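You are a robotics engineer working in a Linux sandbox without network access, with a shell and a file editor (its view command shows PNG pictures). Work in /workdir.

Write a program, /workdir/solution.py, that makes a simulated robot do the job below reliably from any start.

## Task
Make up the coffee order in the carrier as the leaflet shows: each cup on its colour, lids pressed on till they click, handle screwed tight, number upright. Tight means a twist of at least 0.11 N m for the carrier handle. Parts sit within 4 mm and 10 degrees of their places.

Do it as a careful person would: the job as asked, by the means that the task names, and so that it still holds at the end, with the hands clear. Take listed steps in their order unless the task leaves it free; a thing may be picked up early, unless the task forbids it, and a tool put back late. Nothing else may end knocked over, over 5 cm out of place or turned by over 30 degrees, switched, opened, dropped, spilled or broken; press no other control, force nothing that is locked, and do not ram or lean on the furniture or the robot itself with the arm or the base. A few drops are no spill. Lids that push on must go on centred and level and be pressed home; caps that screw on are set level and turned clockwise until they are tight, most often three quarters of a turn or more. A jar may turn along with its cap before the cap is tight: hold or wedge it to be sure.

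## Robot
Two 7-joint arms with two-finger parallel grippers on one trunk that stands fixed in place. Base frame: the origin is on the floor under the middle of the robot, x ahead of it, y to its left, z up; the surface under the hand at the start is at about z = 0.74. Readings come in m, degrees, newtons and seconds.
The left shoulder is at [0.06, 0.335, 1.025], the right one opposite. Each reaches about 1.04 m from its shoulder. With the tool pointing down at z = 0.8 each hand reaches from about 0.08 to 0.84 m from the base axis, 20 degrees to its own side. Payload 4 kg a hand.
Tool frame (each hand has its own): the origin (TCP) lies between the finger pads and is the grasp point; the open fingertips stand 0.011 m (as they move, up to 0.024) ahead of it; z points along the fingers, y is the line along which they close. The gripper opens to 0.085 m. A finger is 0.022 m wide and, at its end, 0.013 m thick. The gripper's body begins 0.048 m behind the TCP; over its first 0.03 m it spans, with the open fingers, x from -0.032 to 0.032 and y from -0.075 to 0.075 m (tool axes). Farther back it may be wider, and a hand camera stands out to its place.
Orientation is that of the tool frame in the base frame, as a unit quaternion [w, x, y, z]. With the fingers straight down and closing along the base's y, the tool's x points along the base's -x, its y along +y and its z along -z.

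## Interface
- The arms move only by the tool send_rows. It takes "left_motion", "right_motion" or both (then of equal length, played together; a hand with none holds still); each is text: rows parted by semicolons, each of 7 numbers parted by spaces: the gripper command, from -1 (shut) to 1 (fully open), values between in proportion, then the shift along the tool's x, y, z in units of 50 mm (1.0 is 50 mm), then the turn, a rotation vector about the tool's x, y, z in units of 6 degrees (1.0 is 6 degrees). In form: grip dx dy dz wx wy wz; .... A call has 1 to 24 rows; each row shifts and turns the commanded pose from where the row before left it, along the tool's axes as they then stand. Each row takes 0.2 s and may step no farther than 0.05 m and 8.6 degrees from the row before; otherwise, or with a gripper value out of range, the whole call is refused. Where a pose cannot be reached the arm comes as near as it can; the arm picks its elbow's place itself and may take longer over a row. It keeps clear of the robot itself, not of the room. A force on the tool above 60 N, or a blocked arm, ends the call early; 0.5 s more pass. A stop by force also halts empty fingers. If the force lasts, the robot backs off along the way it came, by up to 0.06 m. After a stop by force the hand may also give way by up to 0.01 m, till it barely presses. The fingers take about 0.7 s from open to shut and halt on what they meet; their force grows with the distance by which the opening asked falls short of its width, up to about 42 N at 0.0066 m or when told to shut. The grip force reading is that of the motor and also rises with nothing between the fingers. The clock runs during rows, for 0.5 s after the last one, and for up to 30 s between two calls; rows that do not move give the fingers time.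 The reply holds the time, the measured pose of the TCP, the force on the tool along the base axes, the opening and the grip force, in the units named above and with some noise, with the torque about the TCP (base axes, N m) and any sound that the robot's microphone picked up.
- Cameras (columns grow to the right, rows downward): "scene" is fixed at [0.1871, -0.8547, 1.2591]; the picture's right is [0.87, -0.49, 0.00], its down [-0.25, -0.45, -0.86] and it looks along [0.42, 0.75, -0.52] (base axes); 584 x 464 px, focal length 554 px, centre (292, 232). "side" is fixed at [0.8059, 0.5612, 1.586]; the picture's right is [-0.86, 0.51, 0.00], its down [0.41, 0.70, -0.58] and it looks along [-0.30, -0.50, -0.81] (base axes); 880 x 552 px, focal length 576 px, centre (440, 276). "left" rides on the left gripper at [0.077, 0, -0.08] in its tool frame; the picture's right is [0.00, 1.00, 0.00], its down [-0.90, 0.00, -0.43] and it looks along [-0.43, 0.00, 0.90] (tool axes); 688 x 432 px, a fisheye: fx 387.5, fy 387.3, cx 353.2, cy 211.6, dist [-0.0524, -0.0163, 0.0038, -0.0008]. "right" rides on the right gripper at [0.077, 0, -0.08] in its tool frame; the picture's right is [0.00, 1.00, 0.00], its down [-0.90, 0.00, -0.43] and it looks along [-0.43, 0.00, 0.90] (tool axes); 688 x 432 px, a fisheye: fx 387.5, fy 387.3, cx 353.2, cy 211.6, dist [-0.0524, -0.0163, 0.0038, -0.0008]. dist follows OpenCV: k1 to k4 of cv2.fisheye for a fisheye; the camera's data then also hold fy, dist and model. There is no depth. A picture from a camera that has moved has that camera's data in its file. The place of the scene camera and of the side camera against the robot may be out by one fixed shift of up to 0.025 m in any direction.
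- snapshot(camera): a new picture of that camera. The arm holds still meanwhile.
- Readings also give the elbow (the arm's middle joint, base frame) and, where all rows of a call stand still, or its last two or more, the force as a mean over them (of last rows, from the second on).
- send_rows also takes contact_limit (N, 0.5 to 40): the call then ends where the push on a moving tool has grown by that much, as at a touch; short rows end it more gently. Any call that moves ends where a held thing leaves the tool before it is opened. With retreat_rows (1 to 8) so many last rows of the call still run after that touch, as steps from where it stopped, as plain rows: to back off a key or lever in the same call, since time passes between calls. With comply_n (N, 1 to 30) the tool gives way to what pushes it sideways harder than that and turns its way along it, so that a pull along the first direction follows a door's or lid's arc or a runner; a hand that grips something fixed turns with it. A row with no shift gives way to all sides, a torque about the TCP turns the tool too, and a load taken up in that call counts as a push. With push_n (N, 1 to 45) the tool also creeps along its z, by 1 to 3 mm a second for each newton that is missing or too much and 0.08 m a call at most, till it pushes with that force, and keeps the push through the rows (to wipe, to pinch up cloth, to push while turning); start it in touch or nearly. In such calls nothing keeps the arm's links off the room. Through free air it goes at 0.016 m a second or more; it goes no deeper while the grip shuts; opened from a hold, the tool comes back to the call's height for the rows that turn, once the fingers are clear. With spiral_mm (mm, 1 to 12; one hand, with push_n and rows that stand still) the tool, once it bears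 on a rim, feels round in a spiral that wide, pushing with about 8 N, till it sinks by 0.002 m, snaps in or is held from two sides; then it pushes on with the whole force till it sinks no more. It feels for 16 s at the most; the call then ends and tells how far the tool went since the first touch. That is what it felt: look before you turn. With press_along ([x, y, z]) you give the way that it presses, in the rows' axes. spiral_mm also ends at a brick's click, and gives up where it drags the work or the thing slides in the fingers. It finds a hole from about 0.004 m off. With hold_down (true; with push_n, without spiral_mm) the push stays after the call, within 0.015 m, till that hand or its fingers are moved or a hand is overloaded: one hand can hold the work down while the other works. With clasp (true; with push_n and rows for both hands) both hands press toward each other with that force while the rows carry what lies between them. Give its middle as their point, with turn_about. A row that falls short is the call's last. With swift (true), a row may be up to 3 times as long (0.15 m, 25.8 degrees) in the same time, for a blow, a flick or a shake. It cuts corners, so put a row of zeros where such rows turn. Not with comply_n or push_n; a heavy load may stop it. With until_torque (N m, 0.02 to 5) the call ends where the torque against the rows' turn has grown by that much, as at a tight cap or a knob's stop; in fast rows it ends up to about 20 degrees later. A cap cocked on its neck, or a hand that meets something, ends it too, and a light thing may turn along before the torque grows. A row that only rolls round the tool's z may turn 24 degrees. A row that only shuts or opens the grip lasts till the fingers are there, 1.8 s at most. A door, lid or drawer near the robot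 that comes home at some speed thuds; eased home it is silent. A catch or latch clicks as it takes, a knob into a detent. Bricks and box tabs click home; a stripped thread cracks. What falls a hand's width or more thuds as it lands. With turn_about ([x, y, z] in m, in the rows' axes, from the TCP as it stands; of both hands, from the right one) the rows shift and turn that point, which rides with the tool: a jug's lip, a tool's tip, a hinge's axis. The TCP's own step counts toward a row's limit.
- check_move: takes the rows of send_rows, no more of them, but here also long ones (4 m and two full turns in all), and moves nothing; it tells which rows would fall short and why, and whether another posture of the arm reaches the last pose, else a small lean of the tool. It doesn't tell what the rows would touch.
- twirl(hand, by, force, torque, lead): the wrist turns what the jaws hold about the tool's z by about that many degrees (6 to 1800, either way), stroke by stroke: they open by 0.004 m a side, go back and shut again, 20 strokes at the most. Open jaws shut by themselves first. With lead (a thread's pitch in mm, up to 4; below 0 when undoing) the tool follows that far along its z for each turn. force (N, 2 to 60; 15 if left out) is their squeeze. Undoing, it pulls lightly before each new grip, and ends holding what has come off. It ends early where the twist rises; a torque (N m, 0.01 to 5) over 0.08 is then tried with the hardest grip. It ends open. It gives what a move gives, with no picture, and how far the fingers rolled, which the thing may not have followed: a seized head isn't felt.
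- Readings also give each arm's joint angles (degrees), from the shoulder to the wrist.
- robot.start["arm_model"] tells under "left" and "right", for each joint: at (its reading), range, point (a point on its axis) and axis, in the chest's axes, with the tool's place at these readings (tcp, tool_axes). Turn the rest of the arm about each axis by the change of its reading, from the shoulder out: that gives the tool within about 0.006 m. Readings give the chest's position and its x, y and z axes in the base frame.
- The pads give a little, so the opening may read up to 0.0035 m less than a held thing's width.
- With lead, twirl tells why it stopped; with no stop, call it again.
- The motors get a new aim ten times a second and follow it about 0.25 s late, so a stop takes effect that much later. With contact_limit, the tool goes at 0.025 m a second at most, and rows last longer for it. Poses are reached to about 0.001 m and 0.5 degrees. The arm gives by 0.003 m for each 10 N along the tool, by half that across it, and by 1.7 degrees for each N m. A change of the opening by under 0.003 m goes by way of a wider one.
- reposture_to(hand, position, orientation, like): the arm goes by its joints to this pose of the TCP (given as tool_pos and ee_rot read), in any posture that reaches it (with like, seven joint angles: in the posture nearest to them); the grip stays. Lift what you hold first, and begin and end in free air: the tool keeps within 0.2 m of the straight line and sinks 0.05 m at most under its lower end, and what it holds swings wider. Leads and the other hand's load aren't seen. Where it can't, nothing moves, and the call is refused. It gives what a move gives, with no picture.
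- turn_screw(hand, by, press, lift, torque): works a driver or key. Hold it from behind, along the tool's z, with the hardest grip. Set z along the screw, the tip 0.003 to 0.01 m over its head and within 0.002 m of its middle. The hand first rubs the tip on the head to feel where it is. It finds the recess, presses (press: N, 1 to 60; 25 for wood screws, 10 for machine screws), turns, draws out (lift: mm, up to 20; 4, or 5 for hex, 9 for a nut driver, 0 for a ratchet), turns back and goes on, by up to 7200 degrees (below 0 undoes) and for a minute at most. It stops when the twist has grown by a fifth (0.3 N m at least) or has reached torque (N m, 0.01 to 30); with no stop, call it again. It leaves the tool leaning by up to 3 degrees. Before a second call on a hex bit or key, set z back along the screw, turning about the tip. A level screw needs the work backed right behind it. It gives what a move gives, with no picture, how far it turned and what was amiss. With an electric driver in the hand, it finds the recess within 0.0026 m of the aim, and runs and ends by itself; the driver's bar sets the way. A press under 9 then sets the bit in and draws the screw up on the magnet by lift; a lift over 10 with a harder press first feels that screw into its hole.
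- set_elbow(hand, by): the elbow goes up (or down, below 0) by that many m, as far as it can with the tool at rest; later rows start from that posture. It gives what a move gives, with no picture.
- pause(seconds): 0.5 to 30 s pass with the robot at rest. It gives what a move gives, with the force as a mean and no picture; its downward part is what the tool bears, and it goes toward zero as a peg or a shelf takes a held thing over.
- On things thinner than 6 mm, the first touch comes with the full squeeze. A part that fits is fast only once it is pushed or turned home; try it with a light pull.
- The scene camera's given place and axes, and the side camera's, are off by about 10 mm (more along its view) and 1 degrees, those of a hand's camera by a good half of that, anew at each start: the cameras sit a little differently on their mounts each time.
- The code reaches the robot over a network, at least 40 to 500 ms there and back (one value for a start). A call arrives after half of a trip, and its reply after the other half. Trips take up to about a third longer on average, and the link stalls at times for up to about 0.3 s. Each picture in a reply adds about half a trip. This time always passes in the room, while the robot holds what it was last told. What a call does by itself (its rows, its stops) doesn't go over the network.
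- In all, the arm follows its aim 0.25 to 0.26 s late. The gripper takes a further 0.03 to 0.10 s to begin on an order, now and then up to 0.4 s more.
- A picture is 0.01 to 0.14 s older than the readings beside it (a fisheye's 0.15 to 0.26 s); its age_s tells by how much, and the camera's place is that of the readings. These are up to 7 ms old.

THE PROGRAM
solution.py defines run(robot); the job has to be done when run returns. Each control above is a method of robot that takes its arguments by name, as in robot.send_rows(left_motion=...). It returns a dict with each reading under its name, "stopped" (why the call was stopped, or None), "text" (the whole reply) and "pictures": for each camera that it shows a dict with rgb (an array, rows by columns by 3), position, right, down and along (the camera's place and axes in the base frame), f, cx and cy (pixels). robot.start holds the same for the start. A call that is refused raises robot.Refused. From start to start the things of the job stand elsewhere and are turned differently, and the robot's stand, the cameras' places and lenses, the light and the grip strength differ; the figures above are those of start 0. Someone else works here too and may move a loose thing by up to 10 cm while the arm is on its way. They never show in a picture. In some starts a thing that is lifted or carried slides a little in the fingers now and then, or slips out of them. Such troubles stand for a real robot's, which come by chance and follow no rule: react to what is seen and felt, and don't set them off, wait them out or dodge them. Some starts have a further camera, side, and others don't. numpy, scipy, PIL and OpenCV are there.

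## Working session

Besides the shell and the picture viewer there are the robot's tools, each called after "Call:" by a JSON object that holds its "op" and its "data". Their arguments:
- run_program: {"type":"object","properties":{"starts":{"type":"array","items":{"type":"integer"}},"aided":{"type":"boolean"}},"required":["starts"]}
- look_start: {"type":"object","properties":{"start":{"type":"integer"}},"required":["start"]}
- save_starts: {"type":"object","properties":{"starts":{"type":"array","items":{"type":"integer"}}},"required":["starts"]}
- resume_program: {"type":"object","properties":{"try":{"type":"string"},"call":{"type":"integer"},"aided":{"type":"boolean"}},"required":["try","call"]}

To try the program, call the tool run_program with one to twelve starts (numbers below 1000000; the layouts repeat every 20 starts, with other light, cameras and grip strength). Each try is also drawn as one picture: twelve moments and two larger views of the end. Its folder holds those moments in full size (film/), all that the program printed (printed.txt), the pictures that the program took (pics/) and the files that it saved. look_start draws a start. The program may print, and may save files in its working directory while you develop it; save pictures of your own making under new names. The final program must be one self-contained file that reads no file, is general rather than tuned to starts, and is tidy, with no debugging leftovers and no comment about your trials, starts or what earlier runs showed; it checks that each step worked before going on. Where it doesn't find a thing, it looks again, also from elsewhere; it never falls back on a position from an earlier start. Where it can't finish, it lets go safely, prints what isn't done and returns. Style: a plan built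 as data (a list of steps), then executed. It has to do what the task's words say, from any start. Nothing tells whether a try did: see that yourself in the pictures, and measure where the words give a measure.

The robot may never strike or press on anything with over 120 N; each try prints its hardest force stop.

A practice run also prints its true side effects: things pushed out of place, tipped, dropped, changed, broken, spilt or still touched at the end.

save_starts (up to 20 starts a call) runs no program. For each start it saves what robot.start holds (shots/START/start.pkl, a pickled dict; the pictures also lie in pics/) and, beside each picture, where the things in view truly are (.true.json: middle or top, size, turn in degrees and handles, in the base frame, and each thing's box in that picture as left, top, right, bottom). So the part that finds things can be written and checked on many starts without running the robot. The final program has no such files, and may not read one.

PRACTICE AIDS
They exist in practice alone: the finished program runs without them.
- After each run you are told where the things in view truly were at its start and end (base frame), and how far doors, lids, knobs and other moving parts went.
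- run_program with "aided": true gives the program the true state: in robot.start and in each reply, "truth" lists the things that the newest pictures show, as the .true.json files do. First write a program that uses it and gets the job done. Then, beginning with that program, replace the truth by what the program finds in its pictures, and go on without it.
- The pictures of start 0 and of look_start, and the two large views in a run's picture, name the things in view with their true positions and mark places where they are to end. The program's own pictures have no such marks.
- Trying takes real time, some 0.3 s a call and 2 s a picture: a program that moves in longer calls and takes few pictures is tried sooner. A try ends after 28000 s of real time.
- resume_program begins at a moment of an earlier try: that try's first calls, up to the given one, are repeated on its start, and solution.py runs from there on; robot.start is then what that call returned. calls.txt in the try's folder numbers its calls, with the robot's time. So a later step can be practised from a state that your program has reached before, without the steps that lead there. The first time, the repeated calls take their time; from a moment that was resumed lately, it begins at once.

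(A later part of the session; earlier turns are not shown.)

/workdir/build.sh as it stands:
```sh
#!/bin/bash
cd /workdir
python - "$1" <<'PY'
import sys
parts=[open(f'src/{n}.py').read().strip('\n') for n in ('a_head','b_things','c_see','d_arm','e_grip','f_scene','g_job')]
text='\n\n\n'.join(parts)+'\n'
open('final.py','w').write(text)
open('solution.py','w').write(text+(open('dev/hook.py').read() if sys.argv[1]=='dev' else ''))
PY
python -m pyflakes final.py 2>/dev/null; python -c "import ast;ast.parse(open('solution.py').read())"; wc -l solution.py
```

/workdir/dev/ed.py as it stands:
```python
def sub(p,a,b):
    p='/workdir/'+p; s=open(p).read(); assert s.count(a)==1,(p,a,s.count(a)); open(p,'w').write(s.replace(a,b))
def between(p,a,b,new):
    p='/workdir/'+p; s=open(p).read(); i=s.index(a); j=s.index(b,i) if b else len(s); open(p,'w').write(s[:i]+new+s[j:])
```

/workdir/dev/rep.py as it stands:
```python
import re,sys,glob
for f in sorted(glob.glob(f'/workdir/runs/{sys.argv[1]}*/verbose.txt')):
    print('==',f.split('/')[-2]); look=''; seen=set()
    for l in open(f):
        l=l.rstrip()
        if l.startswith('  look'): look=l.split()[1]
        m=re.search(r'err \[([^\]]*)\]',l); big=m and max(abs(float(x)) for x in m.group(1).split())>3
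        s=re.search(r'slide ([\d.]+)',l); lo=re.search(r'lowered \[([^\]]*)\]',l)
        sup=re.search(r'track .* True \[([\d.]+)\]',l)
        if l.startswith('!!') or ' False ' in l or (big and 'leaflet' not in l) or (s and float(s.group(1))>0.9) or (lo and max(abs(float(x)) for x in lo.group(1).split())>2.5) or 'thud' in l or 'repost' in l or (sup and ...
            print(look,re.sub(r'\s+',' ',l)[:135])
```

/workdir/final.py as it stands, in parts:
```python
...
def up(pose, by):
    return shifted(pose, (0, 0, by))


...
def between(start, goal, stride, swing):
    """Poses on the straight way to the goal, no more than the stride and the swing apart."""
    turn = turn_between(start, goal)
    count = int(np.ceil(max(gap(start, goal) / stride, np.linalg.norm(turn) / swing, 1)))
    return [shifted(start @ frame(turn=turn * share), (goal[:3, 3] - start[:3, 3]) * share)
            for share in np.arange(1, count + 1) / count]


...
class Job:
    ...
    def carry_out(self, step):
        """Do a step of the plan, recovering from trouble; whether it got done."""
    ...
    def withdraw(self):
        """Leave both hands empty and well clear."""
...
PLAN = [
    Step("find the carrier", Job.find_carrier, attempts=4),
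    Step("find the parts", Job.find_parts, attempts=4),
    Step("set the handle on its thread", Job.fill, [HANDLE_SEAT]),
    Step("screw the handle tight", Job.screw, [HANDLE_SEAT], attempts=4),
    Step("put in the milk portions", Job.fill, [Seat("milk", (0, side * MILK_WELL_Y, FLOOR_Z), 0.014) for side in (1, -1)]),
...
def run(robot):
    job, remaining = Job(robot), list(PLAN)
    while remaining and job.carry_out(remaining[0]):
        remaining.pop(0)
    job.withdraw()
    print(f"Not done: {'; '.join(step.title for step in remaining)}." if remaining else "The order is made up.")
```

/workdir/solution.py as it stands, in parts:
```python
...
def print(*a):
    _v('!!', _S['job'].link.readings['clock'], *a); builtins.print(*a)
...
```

```bash
cd /workdir && python dev/rep.py 035 | cut -c1-150 | grep -v "The order" | head -30; python - <<'EOF'
import sys; sys.path.insert(0,'dev')
from ed import *
between('src/g_job.py','def run(robot):',None,'''def run(robot):
    job, remaining = Job(robot), list(PLAN)
    try:
        while remaining and job.carry_out(remaining[0]):
            remaining.pop(0)
    finally:
        job.withdraw()
        print(f"Not done: {'; '.join(step.title for step in remaining)}." if remaining else "The order is made up.")
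''')
EOF
./build.sh final && cmp final.py solution.py && md5sum solution.py && cp solution.py dev/sol_036.py; awk 'length>130' solution.py | wc -l; grep -nE "open\(|pickle|truth|trial|start [0-9]" solution.py | cut -c1-110
```

```text
== 035_start135
81  track_held lid None ['slide 1.2 x0.4 t0.6', 0.68] by [ 1.4 1.1 -1.1] err [ 0.6 0.7 -1.7] tilt 1.0/0
91  track_held biscuit None ['slide 4.1 x0.4 t0.0', 0.8] by [-0.8 1.1 -4.1] err [-0. 1.4 -1.3] tilt 0.6/1 yaw 0.5
== 035_start136
56  track_held green cup None ['slide 13.6 x0.0 t0.0', 0.49] by [ -1.8 2.1 -13.5] err [ 5.6 -1.7 4.1] tilt 3.9/8
57  track_held green cup None ['slide 14.2 x0.3 t0.3', 0.47] by [ -1.4 1.5 -14.2] err [ 5.3 -0.7 3.6] tilt 0.4/5
58  track_held green cup None ['slide 12.7 x-0.3 t0.3', 0.37] by [ 0.8 -0.6 -12.7] err [ 8.1 -3.4 4.7] tilt 3.7/6
59  track_held green cup None ['slide 11.2 x-1.6 t0.3', 0.31] by [ 1.5 -1. -11.1] err [10.2 -5.1 5.9] tilt 0.7/10
60  track_held green cup None ['slide 12.6 x-0.7 t0.6', 0.36] by [ 0.2 -0.2 -12.6] err [ 8.7 -5. 4.1] tilt 1.0/11
61  track_held green cup None ['slide 10.7 x-1.0 t0.0', 0.35] by [ 1. -0.6 -10.7] err [ 8.8 -5.5 5.5] tilt 0.9/11
62  track_held green cup None ['slide 15.2 x0.3 t0.0', 0.44] by [ -5.4 3.2 -15. ] err [ 2.7 -1.4 1. ] tilt 5.3/12
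62  lowered [ 3.4 -1.9 3.5] 551.4
== 035_start137
81  track green cup False [0.0] by [0. 0. 0.] err [-0.1 -0.4 0.3] tilt 0.0/0
== 035_start140
== 035_start141
42 !! 487.8 put in the milk portions: a milk had to be set aside first
== 035_start143
39  presence milk 0.0 err [-77.5 19.6 0. ] tilt 0.0/0
39  track milk False [0.0] by [0. 0. 0.] err [-77.5 19.6 0. ] tilt 0.0/0
39 !! 383.5 put in the milk portions: the milk has been moved
41  presence milk 0.0 err [-77.5 19.6 0. ] tilt 0.0/0
70  track_held lid None ['slide 1.2 x0.4 t0.6', 0.72] by [ 0.6 0.7 -1.1] err [-0.1 0.7 -1. ] tilt 0.4/1
== 035_start144
== 035_start146
1788 solution.py
206bd26d4e69c46b6b4aeba2b065a182  solution.py
0
527:        trials = np.vstack([0 * values, spread * chance.normal(size=(count, len(basis)))])
528:        scores = -0.004 * ((values + trials) ** 2).sum(1)
535:            grain = sample(view.grain(blur), pixels[0] + np.tensordot(trials, moves, 1))
538:        return values + trials[np.argsort(-scores)]
570:        trials = best + np.array(list(product(*ticks)))
571:        motions = axes @ np.array([frame((x / 1000, 0, -z / 1000), (0, turn, 0)) for x, z, turn in trials]
576:        shift, slide, turn = trials.T
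579:        best = trials[i]
```

Call:
{"op": "run_program", "data": {"starts": [2005,2006,2007,2008,2009,2010,2011,2012,2013,2022], "aided": false}}

```text
start 2005: the program ran to its end; ended at 995 s after 466 calls; force stops 0; side effects: none; picture: runs/036_start2005/film.png
truly, at the start (base frame, m): cup carrier middle [0.549, -0.02, 0.754], turned -90.0 degrees; red espresso cup middle [0.561, 0.186, 0.771], turned -44.0 degrees; green espresso cup middle [0.583, 0.449, 0.771], turned 122.0 degrees; blue espresso cup middle [0.705, 0.394, 0.771], turned -61.0 degrees; yellow espresso cup middle [0.594, 0.287, 0.771], turned -125.0 degrees; milk portion middle [0.647, 0.142, 0.753], turned -46.0 degrees; wrapped biscuit middle [0.708, -0.234, 0.784], turned -102.0 degrees; milk portion middle [0.706, 0.226, 0.753], turned -138.0 degrees; wrapped biscuit middle [0.694, -0.298, 0.784], turned -102.0 degrees; number tag middle [0.723, -0.164, 0.784], turned -102.0 degrees; espresso lid middle [0.467, -0.216, 0.748], turned 80.0 degrees; espresso lid middle [0.479, -0.325, 0.748], turned -163.0 degrees; espresso lid middle [0.595, -0.235, 0.748], turned 162.0 degrees; espresso lid middle [0.62, -0.405, 0.748], turned -23.0 degrees; carrier handle middle [0.733, 0.056, 0.797], turned 36.0 degrees; wooden caddy middle [0.714, -0.205, 0.755], turned -102.0 degrees
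truly, at the end (base frame, m): cup carrier middle [0.551, -0.023, 0.754], turned -90.0 degrees; red espresso cup middle [0.611, 0.05, 0.776], turned -15.0 degrees; green espresso cup middle [0.609, -0.097, 0.776], turned 72.0 degrees; blue espresso cup middle [0.523, 0.051, 0.776], turned -62.0 degrees; yellow espresso cup middle [0.521, -0.097, 0.776], turned -125.0 degrees; milk portion middle [0.623, -0.024, 0.758], turned -61.0 degrees; wrapped biscuit middle [0.466, 0.052, 0.775], turned -90.0 degrees; milk portion middle [0.507, -0.023, 0.758], turned 162.0 degrees; wrapped biscuit middle [0.465, -0.095, 0.775], turned -90.0 degrees; number tag middle [0.466, -0.022, 0.775], turned -90.0 degrees; espresso lid middle [0.609, -0.097, 0.81], turned 130.0 degrees; espresso lid middle [0.521, -0.097, 0.81], turned -94.0 degrees; espresso lid middle [0.611, 0.05, 0.81], turned -138.0 degrees; espresso lid middle [0.523, 0.051, 0.81], turned 63.0 degrees; carrier handle middle [0.566, -0.023, 0.809], turned 26.0 degrees
put in the milk portions: the fingers did not close on the milk
The order is made up.

start 2006: the program ran to its end; ended at 985 s after 447 calls; force stops 0; side effects: none; picture: runs/036_start2006/film.png
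truly, at the start (base frame, m): cup carrier middle [0.563, 0.125, 0.754], turned -85.0 degrees; red espresso cup middle [0.373, 0.314, 0.771], turned 9.0 degrees; green espresso cup middle [0.572, 0.343, 0.771], turned 171.0 degrees; blue espresso cup middle [0.466, 0.413, 0.771], turned 155.0 degrees; yellow espresso cup middle [0.468, 0.314, 0.771], turned -38.0 degrees; milk portion middle [0.367, 0.131, 0.753], turned -84.0 degrees; wrapped biscuit middle [0.625, -0.185, 0.784], turned -88.0 degrees; milk portion middle [0.666, 0.42, 0.753], turned 36.0 degrees; wrapped biscuit middle [0.627, -0.25, 0.784], turned -88.0 degrees; number tag middle [0.622, -0.113, 0.784], turned -88.0 degrees; espresso lid middle [0.39, -0.057, 0.748], turned 155.0 degrees; espresso lid middle [0.377, -0.246, 0.748], turned -87.0 degrees; espresso lid middle [0.765, -0.255, 0.748], turned -161.0 degrees; espresso lid middle [0.489, -0.251, 0.748], turned 133.0 degrees; carrier handle middle [0.699, -0.107, 0.797], turned 106.0 degrees; wooden caddy middle [0.624, -0.155, 0.755], turned -88.0 degrees
truly, at the end (base frame, m): cup carrier middle [0.565, 0.125, 0.754], turned -85.0 degrees; red espresso cup middle [0.617, 0.203, 0.776], turned 14.0 degrees; green espresso cup middle [0.63, 0.057, 0.776], turned -174.0 degrees; blue espresso cup middle [0.53, 0.197, 0.776], turned 120.0 degrees; yellow espresso cup middle [0.542, 0.048, 0.776], turned -33.0 degrees; milk portion middle [0.637, 0.131, 0.758], turned -69.0 degrees; wrapped biscuit middle [0.486, 0.045, 0.775], turned -85.0 degrees; milk portion middle [0.521, 0.121, 0.758], turned 11.0 degrees; wrapped biscuit middle [0.474, 0.192, 0.775], turned -86.0 degrees; number tag middle [0.48, 0.119, 0.775], turned -85.0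 degrees; espresso lid middle [0.617, 0.203, 0.81], turned -131.0 degrees; espresso lid middle [0.53, 0.197, 0.81], turned -43.0 degrees; espresso lid middle [0.63, 0.057, 0.81], turned 173.0 degrees; espresso lid middle [0.542, 0.048, 0.81], turned -164.0 degrees; carrier handle middle [0.58, 0.126, 0.809], turned 140.0 degrees
The order is made up.

start 2007: the program ran to its end; ended at 888 s after 472 calls; force stops 0; side effects: none; picture: runs/036_start2007/film.png
truly, at the start (base frame, m): cup carrier middle [0.474, -0.082, 0.754], turned 81.0 degrees; red espresso cup middle [0.398, 0.176, 0.771], turned -66.0 degrees; green espresso cup middle [0.411, 0.348, 0.771], turned -33.0 degrees; blue espresso cup middle [0.658, 0.186, 0.771], turned -53.0 degrees; yellow espresso cup middle [0.673, 0.028, 0.771], turned 18.0 degrees; milk portion middle [0.548, 0.23, 0.753], turned -174.0 degrees; wrapped biscuit middle [0.648, -0.414, 0.784], turned -93.0 degrees; milk portion middle [0.76, 0.253, 0.753], turned -151.0 degrees; wrapped biscuit middle [0.644, -0.479, 0.784], turned -93.0 degrees; number tag middle [0.653, -0.342, 0.784], turned -93.0 degrees; espresso lid middle [0.511, -0.53, 0.748], turned -63.0 degrees; espresso lid middle [0.389, -0.545, 0.748], turned 94.0 degrees; espresso lid middle [0.667, -0.076, 0.748], turned 126.0 degrees; espresso lid middle [0.555, -0.346, 0.748], turned 164.0 degrees; carrier handle middle [0.449, -0.424, 0.797], turned 0.0 degrees; wooden caddy middle [0.65, -0.384, 0.755], turned -93.0 degrees
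truly, at the end (base frame, m): cup carrier middle [0.475, -0.088, 0.754], turned 82.0 degrees; red espresso cup middle [0.408, -0.154, 0.776], turned -94.0 degrees; green espresso cup middle [0.426, -0.006, 0.776], turned -120.0 degrees; blue espresso cup middle [0.494, -0.165, 0.776], turned -85.0 degrees; yellow espresso cup middle [0.513, -0.018, 0.776], turned 2.0 degrees; milk portion middle [0.518, -0.094, 0.758], turned 112.0 degrees; wrapped biscuit middle [0.55, -0.171, 0.775], turned 82.0 degrees; milk portion middle [0.402, -0.078, 0.758], turned 124.0 degrees; wrapped biscuit middle [0.57, -0.027, 0.775], turned 82.0 degrees; number tag middle [0.561, -0.099, 0.775], turned 83.0 degrees; espresso lid middle [0.494, -0.165, 0.81], turned -60.0 degrees; espresso lid middle [0.426, -0.006, 0.81], turned -153.0 degrees; espresso lid middle [0.408, -0.154, 0.81], turned 130.0 degrees; espresso lid middle [0.513, -0.018, 0.81], turned -123.0 degrees; carrier handle middle [0.46, -0.086, 0.809], turned 48.0 degrees; hazelnut syrup bottle middle [0.5, 0.75, 0.812], turned -90.0 degrees
The order is made up.

start 2008: the program ran to its end; ended at 1010 s after 458 calls; force stops 0; side effects: none; picture: runs/036_start2008/film.png
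truly, at the start (base frame, m): cup carrier middle [0.42, 0.024, 0.754], turned -86.0 degrees; red espresso cup middle [0.314, 0.285, 0.771], turned 95.0 degrees; green espresso cup middle [0.414, 0.277, 0.771], turned 44.0 degrees; blue espresso cup middle [0.386, 0.398, 0.771], turned 70.0 degrees; yellow espresso cup middle [0.66, 0.108, 0.771], turned -26.0 degrees; milk portion middle [0.65, 0.251, 0.753], turned 95.0 degrees; wrapped biscuit middle [0.625, -0.131, 0.784], turned -77.0 degrees; milk portion middle [0.75, 0.246, 0.753], turned -162.0 degrees; wrapped biscuit middle [0.64, -0.194, 0.784], turned -77.0 degrees; number tag middle [0.608, -0.061, 0.784], turned -77.0 degrees; espresso lid middle [0.381, -0.204, 0.748], turned -100.0 degrees; espresso lid middle [0.338, -0.368, 0.748], turned 165.0 degrees; espresso lid middle [0.552, -0.302, 0.748], turned -177.0 degrees; espresso lid middle [0.445, -0.447, 0.748], turned 116.0 degrees; carrier handle middle [0.527, 0.207, 0.797], turned -78.0 degrees; wooden caddy middle [0.618, -0.102, 0.755], turned -77.0 degrees
truly, at the end (base frame, m): cup carrier middle [0.423, 0.021, 0.754], turned -86.0 degrees; red espresso cup middle [0.477, 0.098, 0.776], turned 69.0 degrees; green espresso cup middle [0.486, -0.049, 0.776], turned 8.0 degrees; blue espresso cup middle [0.389, 0.092, 0.776], turned 24.0 degrees; yellow espresso cup middle [0.398, -0.055, 0.776], turned -23.0 degrees; milk portion middle [0.381, 0.018, 0.758], turned 19.0 degrees; wrapped biscuit middle [0.342, -0.057, 0.775], turned -86.0 degrees; milk portion middle [0.495, 0.025, 0.758], turned 122.0 degrees; wrapped biscuit middle [0.334, 0.089, 0.775], turned -86.0 degrees; number tag middle [0.337, 0.015, 0.775], turned -86.0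 degrees; espresso lid middle [0.389, 0.092, 0.81], turned -117.0 degrees; espresso lid middle [0.486, -0.049, 0.81], turned 179.0 degrees; espresso lid middle [0.477, 0.098, 0.81], turned -94.0 degrees; espresso lid middle [0.398, -0.055, 0.81], turned -140.0 degrees; carrier handle middle [0.438, 0.022, 0.809], turned -105.0 degrees
The order is made up.

start 2009: the program ran to its end; ended at 1008 s after 449 calls; force stops 0; side effects: none; picture: runs/036_start2009/film.png
truly, at the start (base frame, m): cup carrier middle [0.449, 0.08, 0.754], turned -90.0 degrees; red espresso cup middle [0.633, 0.125, 0.771], turned -93.0 degrees; green espresso cup middle [0.577, 0.373, 0.771], turned -33.0 degrees; blue espresso cup middle [0.429, 0.494, 0.771], turned -115.0 degrees; yellow espresso cup middle [0.429, 0.271, 0.771], turned -125.0 degrees; milk portion middle [0.651, 0.279, 0.753], turned -179.0 degrees; wrapped biscuit middle [0.591, -0.195, 0.784], turned -92.0 degrees; milk portion middle [0.4, 0.363, 0.753], turned -28.0 degrees; wrapped biscuit middle [0.588, -0.26, 0.784], turned -92.0 degrees; number tag middle [0.594, -0.123, 0.784], turned -92.0 degrees; espresso lid middle [0.318, -0.104, 0.748], turned -78.0 degrees; espresso lid middle [0.359, -0.287, 0.748], turned 3.0 degrees; espresso lid middle [0.46, -0.127, 0.748], turned 20.0 degrees; espresso lid middle [0.734, -0.247, 0.748], turned -34.0 degrees; carrier handle middle [0.535, -0.239, 0.797], turned -72.0 degrees; wooden caddy middle [0.592, -0.165, 0.755], turned -92.0 degrees
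truly, at the end (base frame, m): cup carrier middle [0.45, 0.084, 0.754], turned -89.0 degrees; red espresso cup middle [0.508, 0.159, 0.776], turned -141.0 degrees; green espresso cup middle [0.51, 0.012, 0.776], turned -63.0 degrees; blue espresso cup middle [0.42, 0.158, 0.776], turned -163.0 degrees; yellow espresso cup middle [0.423, 0.01, 0.776], turned 157.0 degrees; milk portion middle [0.408, 0.084, 0.758], turned 102.0 degrees; wrapped biscuit middle [0.364, 0.157, 0.775], turned -89.0 degrees; milk portion middle [0.523, 0.086, 0.758], turned -27.0 degrees; wrapped biscuit middle [0.366, 0.01, 0.775], turned -89.0 degrees; number tag middle [0.365, 0.083, 0.775], turned -89.0 degrees; espresso lid middle [0.51, 0.012, 0.81], turned -101.0 degrees; espresso lid middle [0.423, 0.01, 0.81], turned 34.0 degrees; espresso lid middle [0.508, 0.159, 0.81], turned 82.0 degrees; espresso lid middle [0.42, 0.158, 0.81], turned 17.0 degrees; carrier handle middle [0.465, 0.085, 0.809], turned -33.0 degrees
press the lids on: the lid has been moved
The order is made up.

start 2010: the program ran to its end; ended at 994 s after 478 calls; force stops 0; side effects: none; picture: runs/036_start2010/film.png
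truly, at the start (base frame, m): cup carrier middle [0.506, -0.107, 0.754], turned -87.0 degrees; red espresso cup middle [0.507, 0.106, 0.771], turned 19.0 degrees; green espresso cup middle [0.712, 0.047, 0.771], turned 28.0 degrees; blue espresso cup middle [0.484, 0.258, 0.771], turned 99.0 degrees; yellow espresso cup middle [0.7, 0.236, 0.771], turned -118.0 degrees; milk portion middle [0.652, 0.137, 0.753], turned -20.0 degrees; wrapped biscuit middle [0.628, -0.402, 0.784], turned -91.0 degrees; milk portion middle [0.391, 0.238, 0.753], turned 95.0 degrees; wrapped biscuit middle [0.626, -0.467, 0.784], turned -91.0 degrees; number tag middle [0.629, -0.33, 0.784], turned -91.0 degrees; espresso lid middle [0.705, -0.17, 0.748], turned -126.0 degrees; espresso lid middle [0.458, -0.435, 0.748], turned -97.0 degrees; espresso lid middle [0.749, -0.421, 0.748], turned 105.0 degrees; espresso lid middle [0.465, -0.558, 0.748], turned 66.0 degrees; carrier handle middle [0.415, -0.323, 0.797], turned -24.0 degrees; wooden caddy middle [0.628, -0.372, 0.755], turned -91.0 degrees
truly, at the end (base frame, m): cup carrier middle [0.511, -0.099, 0.754], turned -86.0 degrees; red espresso cup middle [0.564, -0.021, 0.776], turned 23.0 degrees; green espresso cup middle [0.575, -0.169, 0.776], turned 12.0 degrees; blue espresso cup middle [0.477, -0.027, 0.776], turned 73.0 degrees; yellow espresso cup middle [0.487, -0.175, 0.776], turned -164.0 degrees; milk portion middle [0.468, -0.101, 0.758], turned -76.0 degrees; wrapped biscuit middle [0.42, -0.031, 0.775], turned -86.0 degrees; milk portion middle [0.583, -0.095, 0.758], turned 129.0 degrees; wrapped biscuit middle [0.431, -0.179, 0.775], turned -86.0 degrees; number tag middle [0.426, -0.105, 0.775],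 turned -86.0 degrees; espresso lid middle [0.575, -0.169, 0.81], turned -122.0 degrees; espresso lid middle [0.477, -0.027, 0.81], turned -3.0 degrees; espresso lid middle [0.564, -0.021, 0.81], turned 150.0 degrees; espresso lid middle [0.487, -0.175, 0.81], turned 160.0 degrees; carrier handle middle [0.526, -0.098, 0.809], turned 0.0 degrees; hazelnut syrup bottle middle [0.5, 0.75, 0.812], turned -90.0 degrees
The order is made up.

start 2011: the program ran to its end; ended at 930 s after 484 calls; force stops 0; side effects: none; picture: runs/036_start2011/film.png
truly, at the start (base frame, m): cup carrier middle [0.401, -0.013, 0.754], turned -90.0 degrees; red espresso cup middle [0.337, 0.173, 0.771], turned 171.0 degrees; green espresso cup middle [0.431, 0.205, 0.771], turned -134.0 degrees; blue espresso cup middle [0.481, 0.408, 0.771], turned -179.0 degrees; yellow espresso cup middle [0.652, 0.309, 0.771], turned -103.0 degrees; milk portion middle [0.579, 0.196, 0.753], turned 48.0 degrees; wrapped biscuit middle [0.538, -0.319, 0.784], turned -98.0 degrees; milk portion middle [0.555, 0.299, 0.753], turned -27.0 degrees; wrapped biscuit middle [0.529, -0.383, 0.784], turned -98.0 degrees; number tag middle [0.548, -0.248, 0.784], turned -98.0 degrees; espresso lid middle [0.4, -0.194, 0.748], turned -107.0 degrees; espresso lid middle [0.303, -0.375, 0.748], turned -45.0 degrees; espresso lid middle [0.459, -0.485, 0.748], turned -139.0 degrees; espresso lid middle [0.415, -0.324, 0.748], turned 65.0 degrees; carrier handle middle [0.493, -0.328, 0.797], turned -178.0 degrees; wooden caddy middle [0.542, -0.289, 0.755], turned -98.0 degrees
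truly, at the end (base frame, m): cup carrier middle [0.402, -0.015, 0.754], turned -91.0 degrees; red espresso cup middle [0.461, 0.058, 0.776], turned -149.0 degrees; green espresso cup middle [0.459, -0.09, 0.776], turned -134.0 degrees; blue espresso cup middle [0.373, 0.06, 0.776], turned 141.0 degrees; yellow espresso cup middle [0.372, -0.089, 0.776], turned 166.0 degrees; milk portion middle [0.359, -0.016, 0.758], turned -40.0 degrees; wrapped biscuit middle [0.316, 0.061, 0.775], turned -90.0 degrees; milk portion middle [0.474, -0.015, 0.758], turned -17.0 degrees; wrapped biscuit middle [0.316, -0.09, 0.775], turned -90.0 degrees; number tag middle [0.315, -0.015, 0.775], turned -91.0 degrees; espresso lid middle [0.372, -0.089, 0.81], turned -137.0 degrees; espresso lid middle [0.373, 0.06, 0.81], turned 85.0 degrees; espresso lid middle [0.459, -0.09, 0.81], turned -129.0 degrees; espresso lid middle [0.461, 0.058, 0.81], turned 105.0 degrees; carrier handle middle [0.417, -0.015, 0.809], turned -132.0 degrees; wooden caddy middle [0.542, -0.29, 0.755], turned -98.0 degrees
put in the milk portions: the fingers did not close on the milk
The order is made up.

start 2012: the program ran to its end; ended at 829 s after 429 calls; force stops 0; side effects: none; picture: runs/036_start2012/film.png
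truly, at the start (base frame, m): cup carrier middle [0.448, 0.017, 0.754], turned -89.0 degrees; red espresso cup middle [0.424, 0.202, 0.771], turned 179.0 degrees; green espresso cup middle [0.438, 0.409, 0.771], turned 103.0 degrees; blue espresso cup middle [0.39, 0.285, 0.771], turned -100.0 degrees; yellow espresso cup middle [0.708, 0.381, 0.771], turned -88.0 degrees; milk portion middle [0.621, 0.259, 0.753], turned -169.0 degrees; wrapped biscuit middle [0.61, -0.317, 0.784], turned -91.0 degrees; milk portion middle [0.618, 0.169, 0.753], turned 56.0 degrees; wrapped biscuit middle [0.609, -0.382, 0.784], turned -91.0 degrees; number tag middle [0.611, -0.245, 0.784], turned -91.0 degrees; espresso lid middle [0.377, -0.194, 0.748], turned -19.0 degrees; espresso lid middle [0.419, -0.4, 0.748], turned -153.0 degrees; espresso lid middle [0.626, -0.076, 0.748], turned -68.0 degrees; espresso lid middle [0.493, -0.277, 0.748], turned -20.0 degrees; carrier handle middle [0.713, -0.363, 0.797], turned -55.0 degrees; wooden caddy middle [0.61, -0.287, 0.755], turned -91.0 degrees
truly, at the end (base frame, m): cup carrier middle [0.451, 0.014, 0.754], turned -89.0 degrees; red espresso cup middle [0.51, 0.089, 0.776], turned 131.0 degrees; green espresso cup middle [0.512, -0.059, 0.776], turned 54.0 degrees; blue espresso cup middle [0.421, 0.088, 0.776], turned -159.0 degrees; yellow espresso cup middle [0.424, -0.061, 0.776], turned -176.0 degrees; milk portion middle [0.409, 0.013, 0.758], turned 142.0 degrees; wrapped biscuit middle [0.367, -0.062, 0.775], turned -89.0 degrees; milk portion middle [0.525, 0.016, 0.758], turned 36.0 degrees; wrapped biscuit middle [0.364, 0.087, 0.775], turned -89.0 degrees; number tag middle [0.365, 0.014, 0.775], turned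 -90.0 degrees; espresso lid middle [0.51, 0.089, 0.81], turned 2.0 degrees; espresso lid middle [0.421, 0.088, 0.81], turned -52.0 degrees; espresso lid middle [0.424, -0.061, 0.81], turned -57.0 degrees; espresso lid middle [0.512, -0.059, 0.81], turned 51.0 degrees; carrier handle middle [0.466, 0.014, 0.809], turned -7.0 degrees; wooden caddy middle [0.611, -0.288, 0.755], turned -91.0 degrees
The order is made up.

start 2013: the program ran to its end; ended at 907 s after 453 calls; force stops 0; side effects: none; picture: runs/036_start2013/film.png
truly, at the start (base frame, m): cup carrier middle [0.523, -0.083, 0.754], turned 86.0 degrees; red espresso cup middle [0.523, 0.149, 0.771], turned -13.0 degrees; green espresso cup middle [0.576, 0.332, 0.771], turned -8.0 degrees; blue espresso cup middle [0.462, 0.387, 0.771], turned -2.0 degrees; yellow espresso cup middle [0.712, 0.175, 0.771], turned -43.0 degrees; milk portion middle [0.703, -0.033, 0.753], turned -41.0 degrees; wrapped biscuit middle [0.649, -0.394, 0.784], turned -94.0 degrees; milk portion middle [0.471, 0.271, 0.753], turned -179.0 degrees; wrapped biscuit middle [0.645, -0.459, 0.784], turned -94.0 degrees; number tag middle [0.653, -0.322, 0.784], turned -94.0 degrees; espresso lid middle [0.558, -0.258, 0.748], turned -90.0 degrees; espresso lid middle [0.406, -0.338, 0.748], turned 35.0 degrees; espresso lid middle [0.779, -0.365, 0.748], turned 121.0 degrees; espresso lid middle [0.505, -0.379, 0.748], turned 88.0 degrees; carrier handle middle [0.756, 0.045, 0.797], turned -137.0 degrees; wooden caddy middle [0.65, -0.364, 0.755], turned -94.0 degrees
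truly, at the end (base frame, m): cup carrier middle [0.525, -0.085, 0.754], turned 86.0 degrees; red espresso cup middle [0.462, -0.154, 0.776], turned -6.0 degrees; green espresso cup middle [0.471, -0.007, 0.776], turned -41.0 degrees; blue espresso cup middle [0.549, -0.161, 0.776], turned -15.0 degrees; yellow espresso cup middle [0.56, -0.012, 0.776], turned -66.0 degrees; milk portion middle [0.453, -0.081, 0.758], turned -84.0 degrees; wrapped biscuit middle [0.615, -0.016, 0.775], turned 86.0 degrees; milk portion middle [0.569, -0.087, 0.758], turned -132.0 degrees; wrapped biscuit middle [0.606, -0.163, 0.775], turned 86.0 degrees; number tag middle [0.61, -0.089, 0.775], turned 86.0 degrees; espresso lid middle [0.471, -0.007, 0.81], turned -33.0 degrees; espresso lid middle [0.56, -0.012, 0.81], turned 72.0 degrees; espresso lid middle [0.462, -0.154, 0.81], turned 106.0 degrees; espresso lid middle [0.549, -0.161, 0.81], turned 155.0 degrees; carrier handle middle [0.51, -0.084, 0.809], turned -172.0 degrees; wooden caddy middle [0.65, -0.364, 0.755], turned -93.0 degrees
The order is made up.

start 2022: the program ran to its end; ended at 996 s after 484 calls; force stops 0; side effects: none; picture: runs/036_start2022/film.png
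truly, at the start (base frame, m): cup carrier middle [0.576, 0.034, 0.754], turned -81.0 degrees; red espresso cup middle [0.383, 0.04, 0.771], turned 92.0 degrees; green espresso cup middle [0.584, 0.333, 0.771], turned 12.0 degrees; blue espresso cup middle [0.394, 0.136, 0.771], turned 62.0 degrees; yellow espresso cup middle [0.438, 0.305, 0.771], turned 35.0 degrees; milk portion middle [0.664, 0.223, 0.753], turned -48.0 degrees; wrapped biscuit middle [0.65, -0.381, 0.786], turned -98.0 degrees; milk portion middle [0.407, 0.397, 0.753], turned 76.0 degrees; wrapped biscuit middle [0.639, -0.442, 0.784], turned -97.0 degrees; number tag middle [0.656, -0.305, 0.784], turned -97.0 degrees; espresso lid middle [0.46, -0.162, 0.748], turned -52.0 degrees; espresso lid middle [0.399, -0.435, 0.748], turned 62.0 degrees; espresso lid middle [0.511, -0.506, 0.748], turned 156.0 degrees; espresso lid middle [0.518, -0.383, 0.748], turned 71.0 degrees; carrier handle middle [0.602, -0.361, 0.77], turned 50.0 degrees; wooden caddy middle [0.65, -0.348, 0.755], turned -97.0 degrees
truly, at the end (base frame, m): cup carrier middle [0.58, 0.039, 0.754], turned -81.0 degrees; red espresso cup middle [0.626, 0.123, 0.776], turned 152.0 degrees; green espresso cup middle [0.65, -0.024, 0.776], turned 24.0 degrees; blue espresso cup middle [0.539, 0.108, 0.776], turned 41.0 degrees; yellow espresso cup middle [0.563, -0.038, 0.776], turned 4.0 degrees; milk portion middle [0.651, 0.051, 0.758], turned -59.0 degrees; wrapped biscuit middle [0.484, 0.099, 0.775], turned -81.0 degrees; milk portion middle [0.537, 0.033, 0.758], turned -6.0 degrees; wrapped biscuit middle [0.508, -0.047, 0.775], turned -81.0 degrees; number tag middle [0.496, 0.025, 0.775], turned -80.0 degrees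; espresso lid middle [0.626, 0.123, 0.81], turned -23.0 degrees; espresso lid middle [0.563, -0.038, 0.81], turned 111.0 degrees; espresso lid middle [0.539, 0.108, 0.81], turned -94.0 degrees; espresso lid middle [0.65, -0.024, 0.81], turned 60.0 degrees; carrier handle middle [0.595, 0.042, 0.809], turned 125.0 degrees; hazelnut syrup bottle middle [0.5, 0.8, 0.812], turned -90.0 degrees
set the handle on its thread: a handle had to be set aside first
The order is made up.
```

```bash
cd /workdir && md5sum solution.py final.py && ls runs | tail -15 && ls runs/036_start2005 runs/036_start2005/pics | head -80 && cat runs/036_start2005/printed.txt
```

```text
206bd26d4e69c46b6b4aeba2b065a182  solution.py
206bd26d4e69c46b6b4aeba2b065a182  final.py
035_start140
035_start141
035_start143
035_start144
035_start146
036_start2005
036_start2006
036_start2007
036_start2008
036_start2009
036_start2010
036_start2011
036_start2012
036_start2013
036_start2022
runs/036_start2005:
calls.txt
film
film.png
pics
printed.txt
solution.py

runs/036_start2005/pics:
000_left.json
000_left.png
000_right.json
000_right.png
000_scene.json
000_scene.png
000_side.json
000_side.png
009_left.json
009_left.png
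012_left.json
012_left.png
016_left.json
016_left.png
020_left.json
020_left.png
026_right.json
026_right.png
029_right.json
029_right.png
033_right.json
033_right.png
036_right.json
036_right.png
040_right.json
040_right.png
044_right.json
044_right.png
047_right.json
047_right.png
051_right.json
051_right.png
061_left.json
061_left.png
065_left.json
065_left.png
068_left.json
068_left.png
072_left.json
072_left.png
076_left.json
076_left.png
078_left.json
078_left.png
082_left.json
082_left.png
085_left.json
085_left.png
092_left.json
092_left.png
097_left.json
097_left.png
099_left.json
099_left.png
113_left.json
113_left.png
119_left.json
119_left.png
121_left.json
121_left.png
132_left.json
132_left.png
138_left.json
138_left.png
141_left.json
141_left.png
153_left.json
153_left.png
159_left.json
159_left.png
161_left.json
put in the milk portions: the fingers did not close on the milk
The order is made up.
```

View /workdir/runs/036_start2005/film.png

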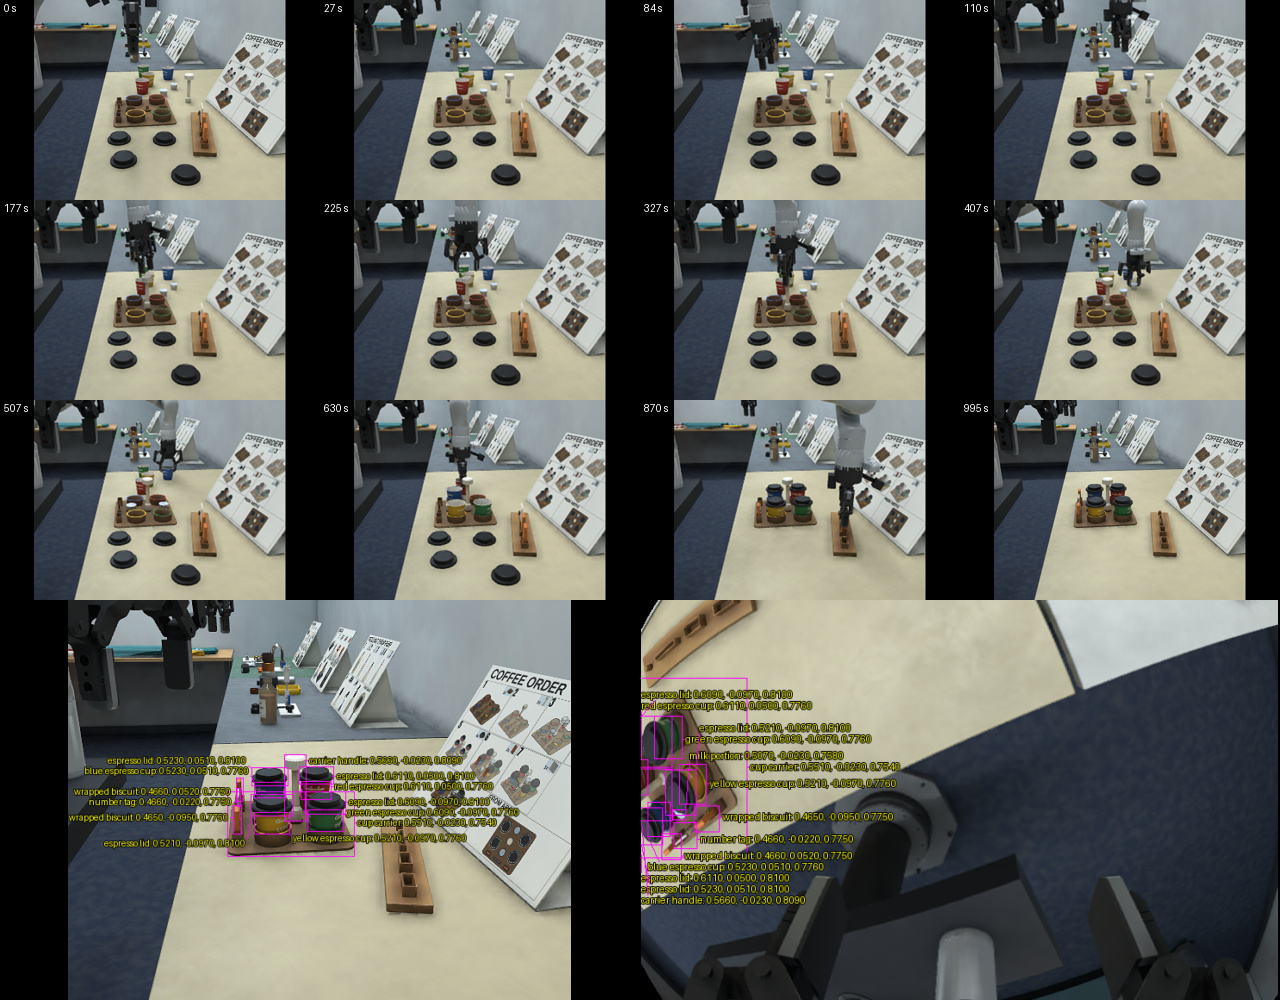

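```bash
cd /workdir && for s in 2005 2006 2007 2008 2009 2010 2011 2012 2013 2022; do echo "== $s"; cat runs/036_start$s/printed.txt; done; head -c 9000 runs/036_start2005/calls.txt
```

```text
== 2005
put in the milk portions: the fingers did not close on the milk
The order is made up.
== 2006
The order is made up.
== 2007
The order is made up.
== 2008
The order is made up.
== 2009
press the lids on: the lid has been moved
The order is made up.
== 2010
The order is made up.
== 2011
put in the milk portions: the fingers did not close on the milk
The order is made up.
== 2012
The order is made up.
== 2013
The order is made up.
== 2022
set the handle on its thread: a handle had to be set aside first
The order is made up.
1 0.5 s check_move
2 6.2 s send_rows
3 8.2 s send_rows
4 8.7 s check_move
5 14.3 s send_rows
6 15.8 s send_rows
7 16.1 s snapshot
8 16.9 s check_move
9 19.1 s send_rows
10 19.5 s snapshot
11 20.4 s check_move
12 23.0 s send_rows
13 23.3 s snapshot
14 24.1 s check_move
15 26.5 s send_rows
16 26.8 s snapshot
17 27.6 s check_move
18 29.9 s send_rows
19 30.6 s check_move
20 33.7 s send_rows
21 34.0 s snapshot
22 34.8 s check_move
23 37.1 s send_rows
24 37.4 s snapshot
25 38.3 s check_move
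26 40.9 s send_rows
27 41.2 s snapshot
28 42.0 s check_move
29 44.5 s send_rows
30 44.8 s snapshot
31 61.5 s check_move
32 65.4 s send_rows
33 65.7 s snapshot
34 66.5 s check_move
35 70.2 s send_rows
36 70.5 s snapshot
37 71.2 s check_move
38 75.0 s send_rows
39 75.3 s snapshot
40 76.2 s check_move
41 79.8 s send_rows
42 80.1 s snapshot
43 83.8 s check_move
44 89.5 s send_rows
45 91.5 s send_rows
46 92.6 s check_move
47 98.2 s send_rows
48 99.7 s send_rows
49 100.0 s snapshot
50 100.8 s check_move
51 104.4 s send_rows
52 104.7 s snapshot
53 105.4 s check_move
54 109.2 s send_rows
55 109.5 s snapshot
56 110.3 s check_move
57 113.9 s send_rows
58 114.2 s snapshot
59 144.7 s check_move
60 148.9 s send_rows
61 149.2 s snapshot
62 151.6 s send_rows
63 151.9 s snapshot
64 155.1 s send_rows
65 157.0 s send_rows
66 157.3 s snapshot
67 158.8 s check_move
68 162.6 s send_rows
69 162.9 s snapshot
70 167.0 s send_rows
71 168.0 s send_rows
72 170.1 s send_rows
73 171.5 s send_rows
74 173.1 s send_rows
75 173.4 s snapshot
76 174.6 s send_rows
77 176.5 s check_move
78 181.1 s send_rows
79 181.4 s snapshot
80 184.7 s send_rows
81 185.0 s snapshot
82 189.2 s send_rows
83 191.1 s send_rows
84 193.1 s send_rows
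85 198.8 s send_rows
86 200.1 s pause
87 205.7 s send_rows
88 208.4 s send_rows
89 209.4 s send_rows
90 211.0 s send_rows
91 212.6 s send_rows
92 212.9 s snapshot
93 214.1 s send_rows
94 214.9 s check_move
95 220.6 s send_rows
96 224.6 s send_rows
97 224.9 s snapshot
98 228.2 s send_rows
99 228.5 s snapshot
100 232.6 s send_rows
101 234.5 s send_rows
102 236.5 s send_rows
103 242.2 s send_rows
104 247.8 s send_rows
105 250.5 s send_rows
106 251.5 s send_rows
107 253.2 s send_rows
108 254.8 s send_rows
109 255.1 s snapshot
110 256.4 s send_rows
111 257.1 s check_move
112 262.8 s send_rows
113 266.9 s send_rows
114 267.2 s snapshot
115 270.0 s send_rows
116 270.3 s snapshot
117 273.1 s send_rows
118 275.3 s send_rows
119 277.4 s send_rows
120 279.4 s send_rows
121 285.1 s send_rows
122 290.7 s send_rows
123 293.3 s send_rows
124 294.3 s send_rows
125 295.9 s send_rows
126 297.6 s send_rows
127 297.9 s snapshot
128 299.1 s send_rows
129 299.9 s check_move
130 305.7 s send_rows
131 309.7 s send_rows
132 310.0 s snapshot
133 313.4 s send_rows
134 313.7 s snapshot
135 317.4 s send_rows
136 319.3 s send_rows
137 321.3 s send_rows
138 326.9 s send_rows
139 330.8 s send_rows
140 332.9 s send_rows
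141 333.9 s send_rows
142 335.3 s pause
143 336.6 s pause
144 337.9 s pause
145 339.0 s send_rows
146 340.3 s pause
147 341.6 s pause
148 342.9 s pause
149 343.9 s send_rows
150 345.3 s pause
151 346.6 s pause
152 348.0 s pause
153 349.0 s send_rows
154 350.3 s pause
155 351.7 s pause
156 353.0 s pause
157 354.0 s send_rows
158 355.3 s pause
159 356.6 s pause
160 358.0 s pause
161 359.0 s send_rows
162 360.3 s pause
163 361.6 s pause
164 362.9 s pause
165 363.9 s send_rows
166 365.2 s pause
167 366.5 s pause
168 367.8 s pause
169 368.9 s send_rows
170 370.2 s pause
171 371.5 s pause
172 372.8 s pause
173 373.8 s send_rows
174 375.1 s pause
175 376.4 s pause
176 377.7 s pause
177 378.8 s send_rows
178 380.1 s pause
179 381.4 s pause
180 382.7 s pause
181 384.5 s send_rows
182 386.1 s send_rows
183 386.5 s snapshot
184 387.7 s send_rows
185 392.6 s check_move
186 395.2 s send_rows
187 395.5 s snapshot
188 398.2 s send_rows
189 398.5 s snapshot
190 400.6 s send_rows
191 402.8 s send_rows
192 404.5 s send_rows
193 404.8 s snapshot
194 407.2 s check_move
195 412.4 s send_rows
196 412.7 s snapshot
197 417.7 s send_rows
198 418.7 s send_rows
199 420.7 s send_rows
200 422.0 s send_rows
201 423.7 s send_rows
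202 424.0 s snapshot
203 425.7 s send_rows
204 428.6 s check_move
205 432.3 s send_rows
206 432.6 s snapshot
207 435.1 s send_rows
208 435.4 s snapshot
209 437.2 s send_rows
210 438.2 s send_rows
211 440.4 s send_rows
212 441.4 s send_rows
213 442.7 s send_rows
214 443.9 s send_rows
215 445.5 s send_rows
216 447.1 s send_rows
217 447.8 s check_move
218 450.5 s send_rows
219 450.9 s snapshot
220 452.9 s check_move
221 455.4 s send_rows
222 455.7 s snapshot
223 459.9 s check_move
224 462.5 s send_rows
225 462.8 s snapshot
226 465.4 s send_rows
227 465.7 s snapshot
228 468.6 s send_rows
229 469.6 s send_rows
230 470.9 s send_rows
231 471.2 s snapshot
232 472.9 s check_move
233 476.3 s send_rows
234 476.6 s snapshot
235 481.5 s send_rows
236 482.5 s send_rows
237 484.6 s send_rows
238 485.8 s send_rows
239 487.5 s send_rows
240 487.8 s snapshot
241 489.4 s send_rows
242 496.0 s check_move
243 499.2 s send_rows
244 499.6 s snapshot
245 502.0 s send_rows
246 502.4 s snapshot
247 505.4 s send_rows
248 507.3 s send_rows
249 507.6 s snapshot
250 509.6 s check_move
251 515.0 s send_rows
252 515.3 s snapshot
253 520.2 s send_rows
254 521.2 s send_rows
255 522.3 s send_rows
256 525.1 s send_rows
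257 526.3 s send_rows
258 527.9 s send_rows
259 528.2 s snapshot
260 529.7 s send_rows
261 534.7 s check_move
262 537.2 s send_rows
263 537.5 s snapshot
264 539.9 s send_rows
265 540.2 s snapshot
266 543.4 s send_rows
267 545.4 s send_rows
268 545.7 s snapshot
269 547.9 s check_move
270 553.5 s send_rows
271 554.9 s send_rows
272 555.2 s snapshot
273 560.6 s send_rows
274 561.7 s send_rows
275 562.7 s send_rows
276 565.5 s send_rows
277 566.7 s send_rows
278 568.4 s send_rows
279 568.6 s snapshot
280 570.0 s send_rows
281 575.9 s check_move
282 579.5 s send_rows
283 579.8 s snapshot
284 582.0 s send_rows
285 582.4 s snapshot
286 585.4 s send_rows
287 587.4 s send_rows
288 587.7 s snapshot
289 589.6 s check_move
290 595.4 s send_rows
291 597.6 s send_rows
292 597.9 s snapshot
293 603.1 s send_rows
294 604.1 s send_rows
295 605.1 s send_rows
296 606.2 s send_rows
297 608.9 s send_rows
298 610.2 s send_rows
299 611.8 s send_rows
300 612.1 s snapshot
301 613.7 s send_rows
302 617.9 s check_move
303 620.7 s send_rows
304 621.0 s snapshot
305 623.4 s send_rows
306 623.7 s snapshot
307 626.8 s send_rows
308 627.8 s send_rows
309 629.0 s send_rows
310 629.4 s snapshot
311 630.4 s check_move
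312 633.6 s send_rows
313 634.0 s snapshot
314 639.7 s send_rows
315 642.5 s send_rows
316 643.7 s send_rows
317 645.4 s send_rows
318 645.7 s snapshot
319 647.2 s send_rows
320 665.3 s check_move
321 669.6 s send_rows
322 670.3 s check_move
323 672.9 s send_rows
324 673.2 s snapshot
325 675.8 s send_rows
326 676.2 s snapshot
327 679.3 s send_rows
328 681.3 s send_rows
329 681.6 s snapshot
330 683.9 s check_move
331 689.6 s send_rows
332 691.0 s send_rows
333 691.4 s snapshot
334 697.0 s send_rows
335 698.0 s send_rows
336 699.6 s send_rows
337 700.8 s send_rows
338 702.4 s send_rows
339 702.7 s snapshot
340 704.1 s send_rows
341 715.8 s check_move
342 719.6 s send_rows
343 719.9 s snapshot
344 722.5 s send_rows
345 722.8 s snapshot
346 724.7 s send_rows
347 727.0 s send_rows
348 728.7 s send_rows
349 729.0 s snapshot
350 730.3 s check_move
351 734.4 s send_rows
352 734.7 s snapshot
353 740.3 s send_rows
354 741.9 s send_rows
355 743.1 s send_rows
356 744.8 s send_rows
357 745.1 s snapshot
358 746.5 s send_rows
359 752.9 s check_move
360 756.4 s send_rows
361 756.7 s snapshot
362 759.1 s send_rows
363 759.4 s snapshot
364 762.5 s send_rows
365 764.0 s send_rows
366 764.3 s snapshot
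367 765.6 s check_move
368 770.5 s send_rows
369 770.8 s snapshot
370 776.6 s send_rows
371 778.3 s send_rows
372 779.5 s send_rows
373 781.1 s send_rows
374 781.4 s snapshot
375 782.9 s send_rows
376 787.2 s check_move
377 791.7 s send_rows
378 792.0 s snapshot
379 794.5 s send_rows
380 795.0 s snapshot
381 798.1 s send_rows
382 800.0 s send_rows
383 800.3 s snapshot
384 801.4 s check_move
385 805.5 s send_rows
386 805.8 s snapshot
387 812.0 s send_rows
388 813.1 s send_rows
389 814.7 s send_rows
390 816.1 s send_rows
391 817.7 s send_rows
392 818.1 s snapshot
393 819.4 s send_rows
394 824.9 s check_move
395 827.1 s send_rows
396 827.4 s snapshot
397 830.2 s send_rows
398 830.5 s snapshot
399 832.6 s send_rows
400 834.9 s send_rows
401 836.1 s send_rows
402 836.4 s snapshot
403 837.8 s check_move
404 842.8 s send_rows
405 843.1 s snapshot
406 849.3 s send_rows
407 851.9 s send_rows
408 853.1 s send_rows
409 854.8 s send_rows
410 855.1 s snapshot
411 856.6 s send_rows
412 860.7 s check_move
413 863.3 s send_rows
414 863.6 s snapshot
415 866.3 s send_rows
416 866.6 s snapshot
417 870.2 s send_rows
418 871.5 s send_rows
419 871.8 s snapshot
420 873.3 s check_move
421 879.0 s send_rows
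422 880.2 s send_rows
423 880.5 s snapshot
424 886.9 s send_rows
```

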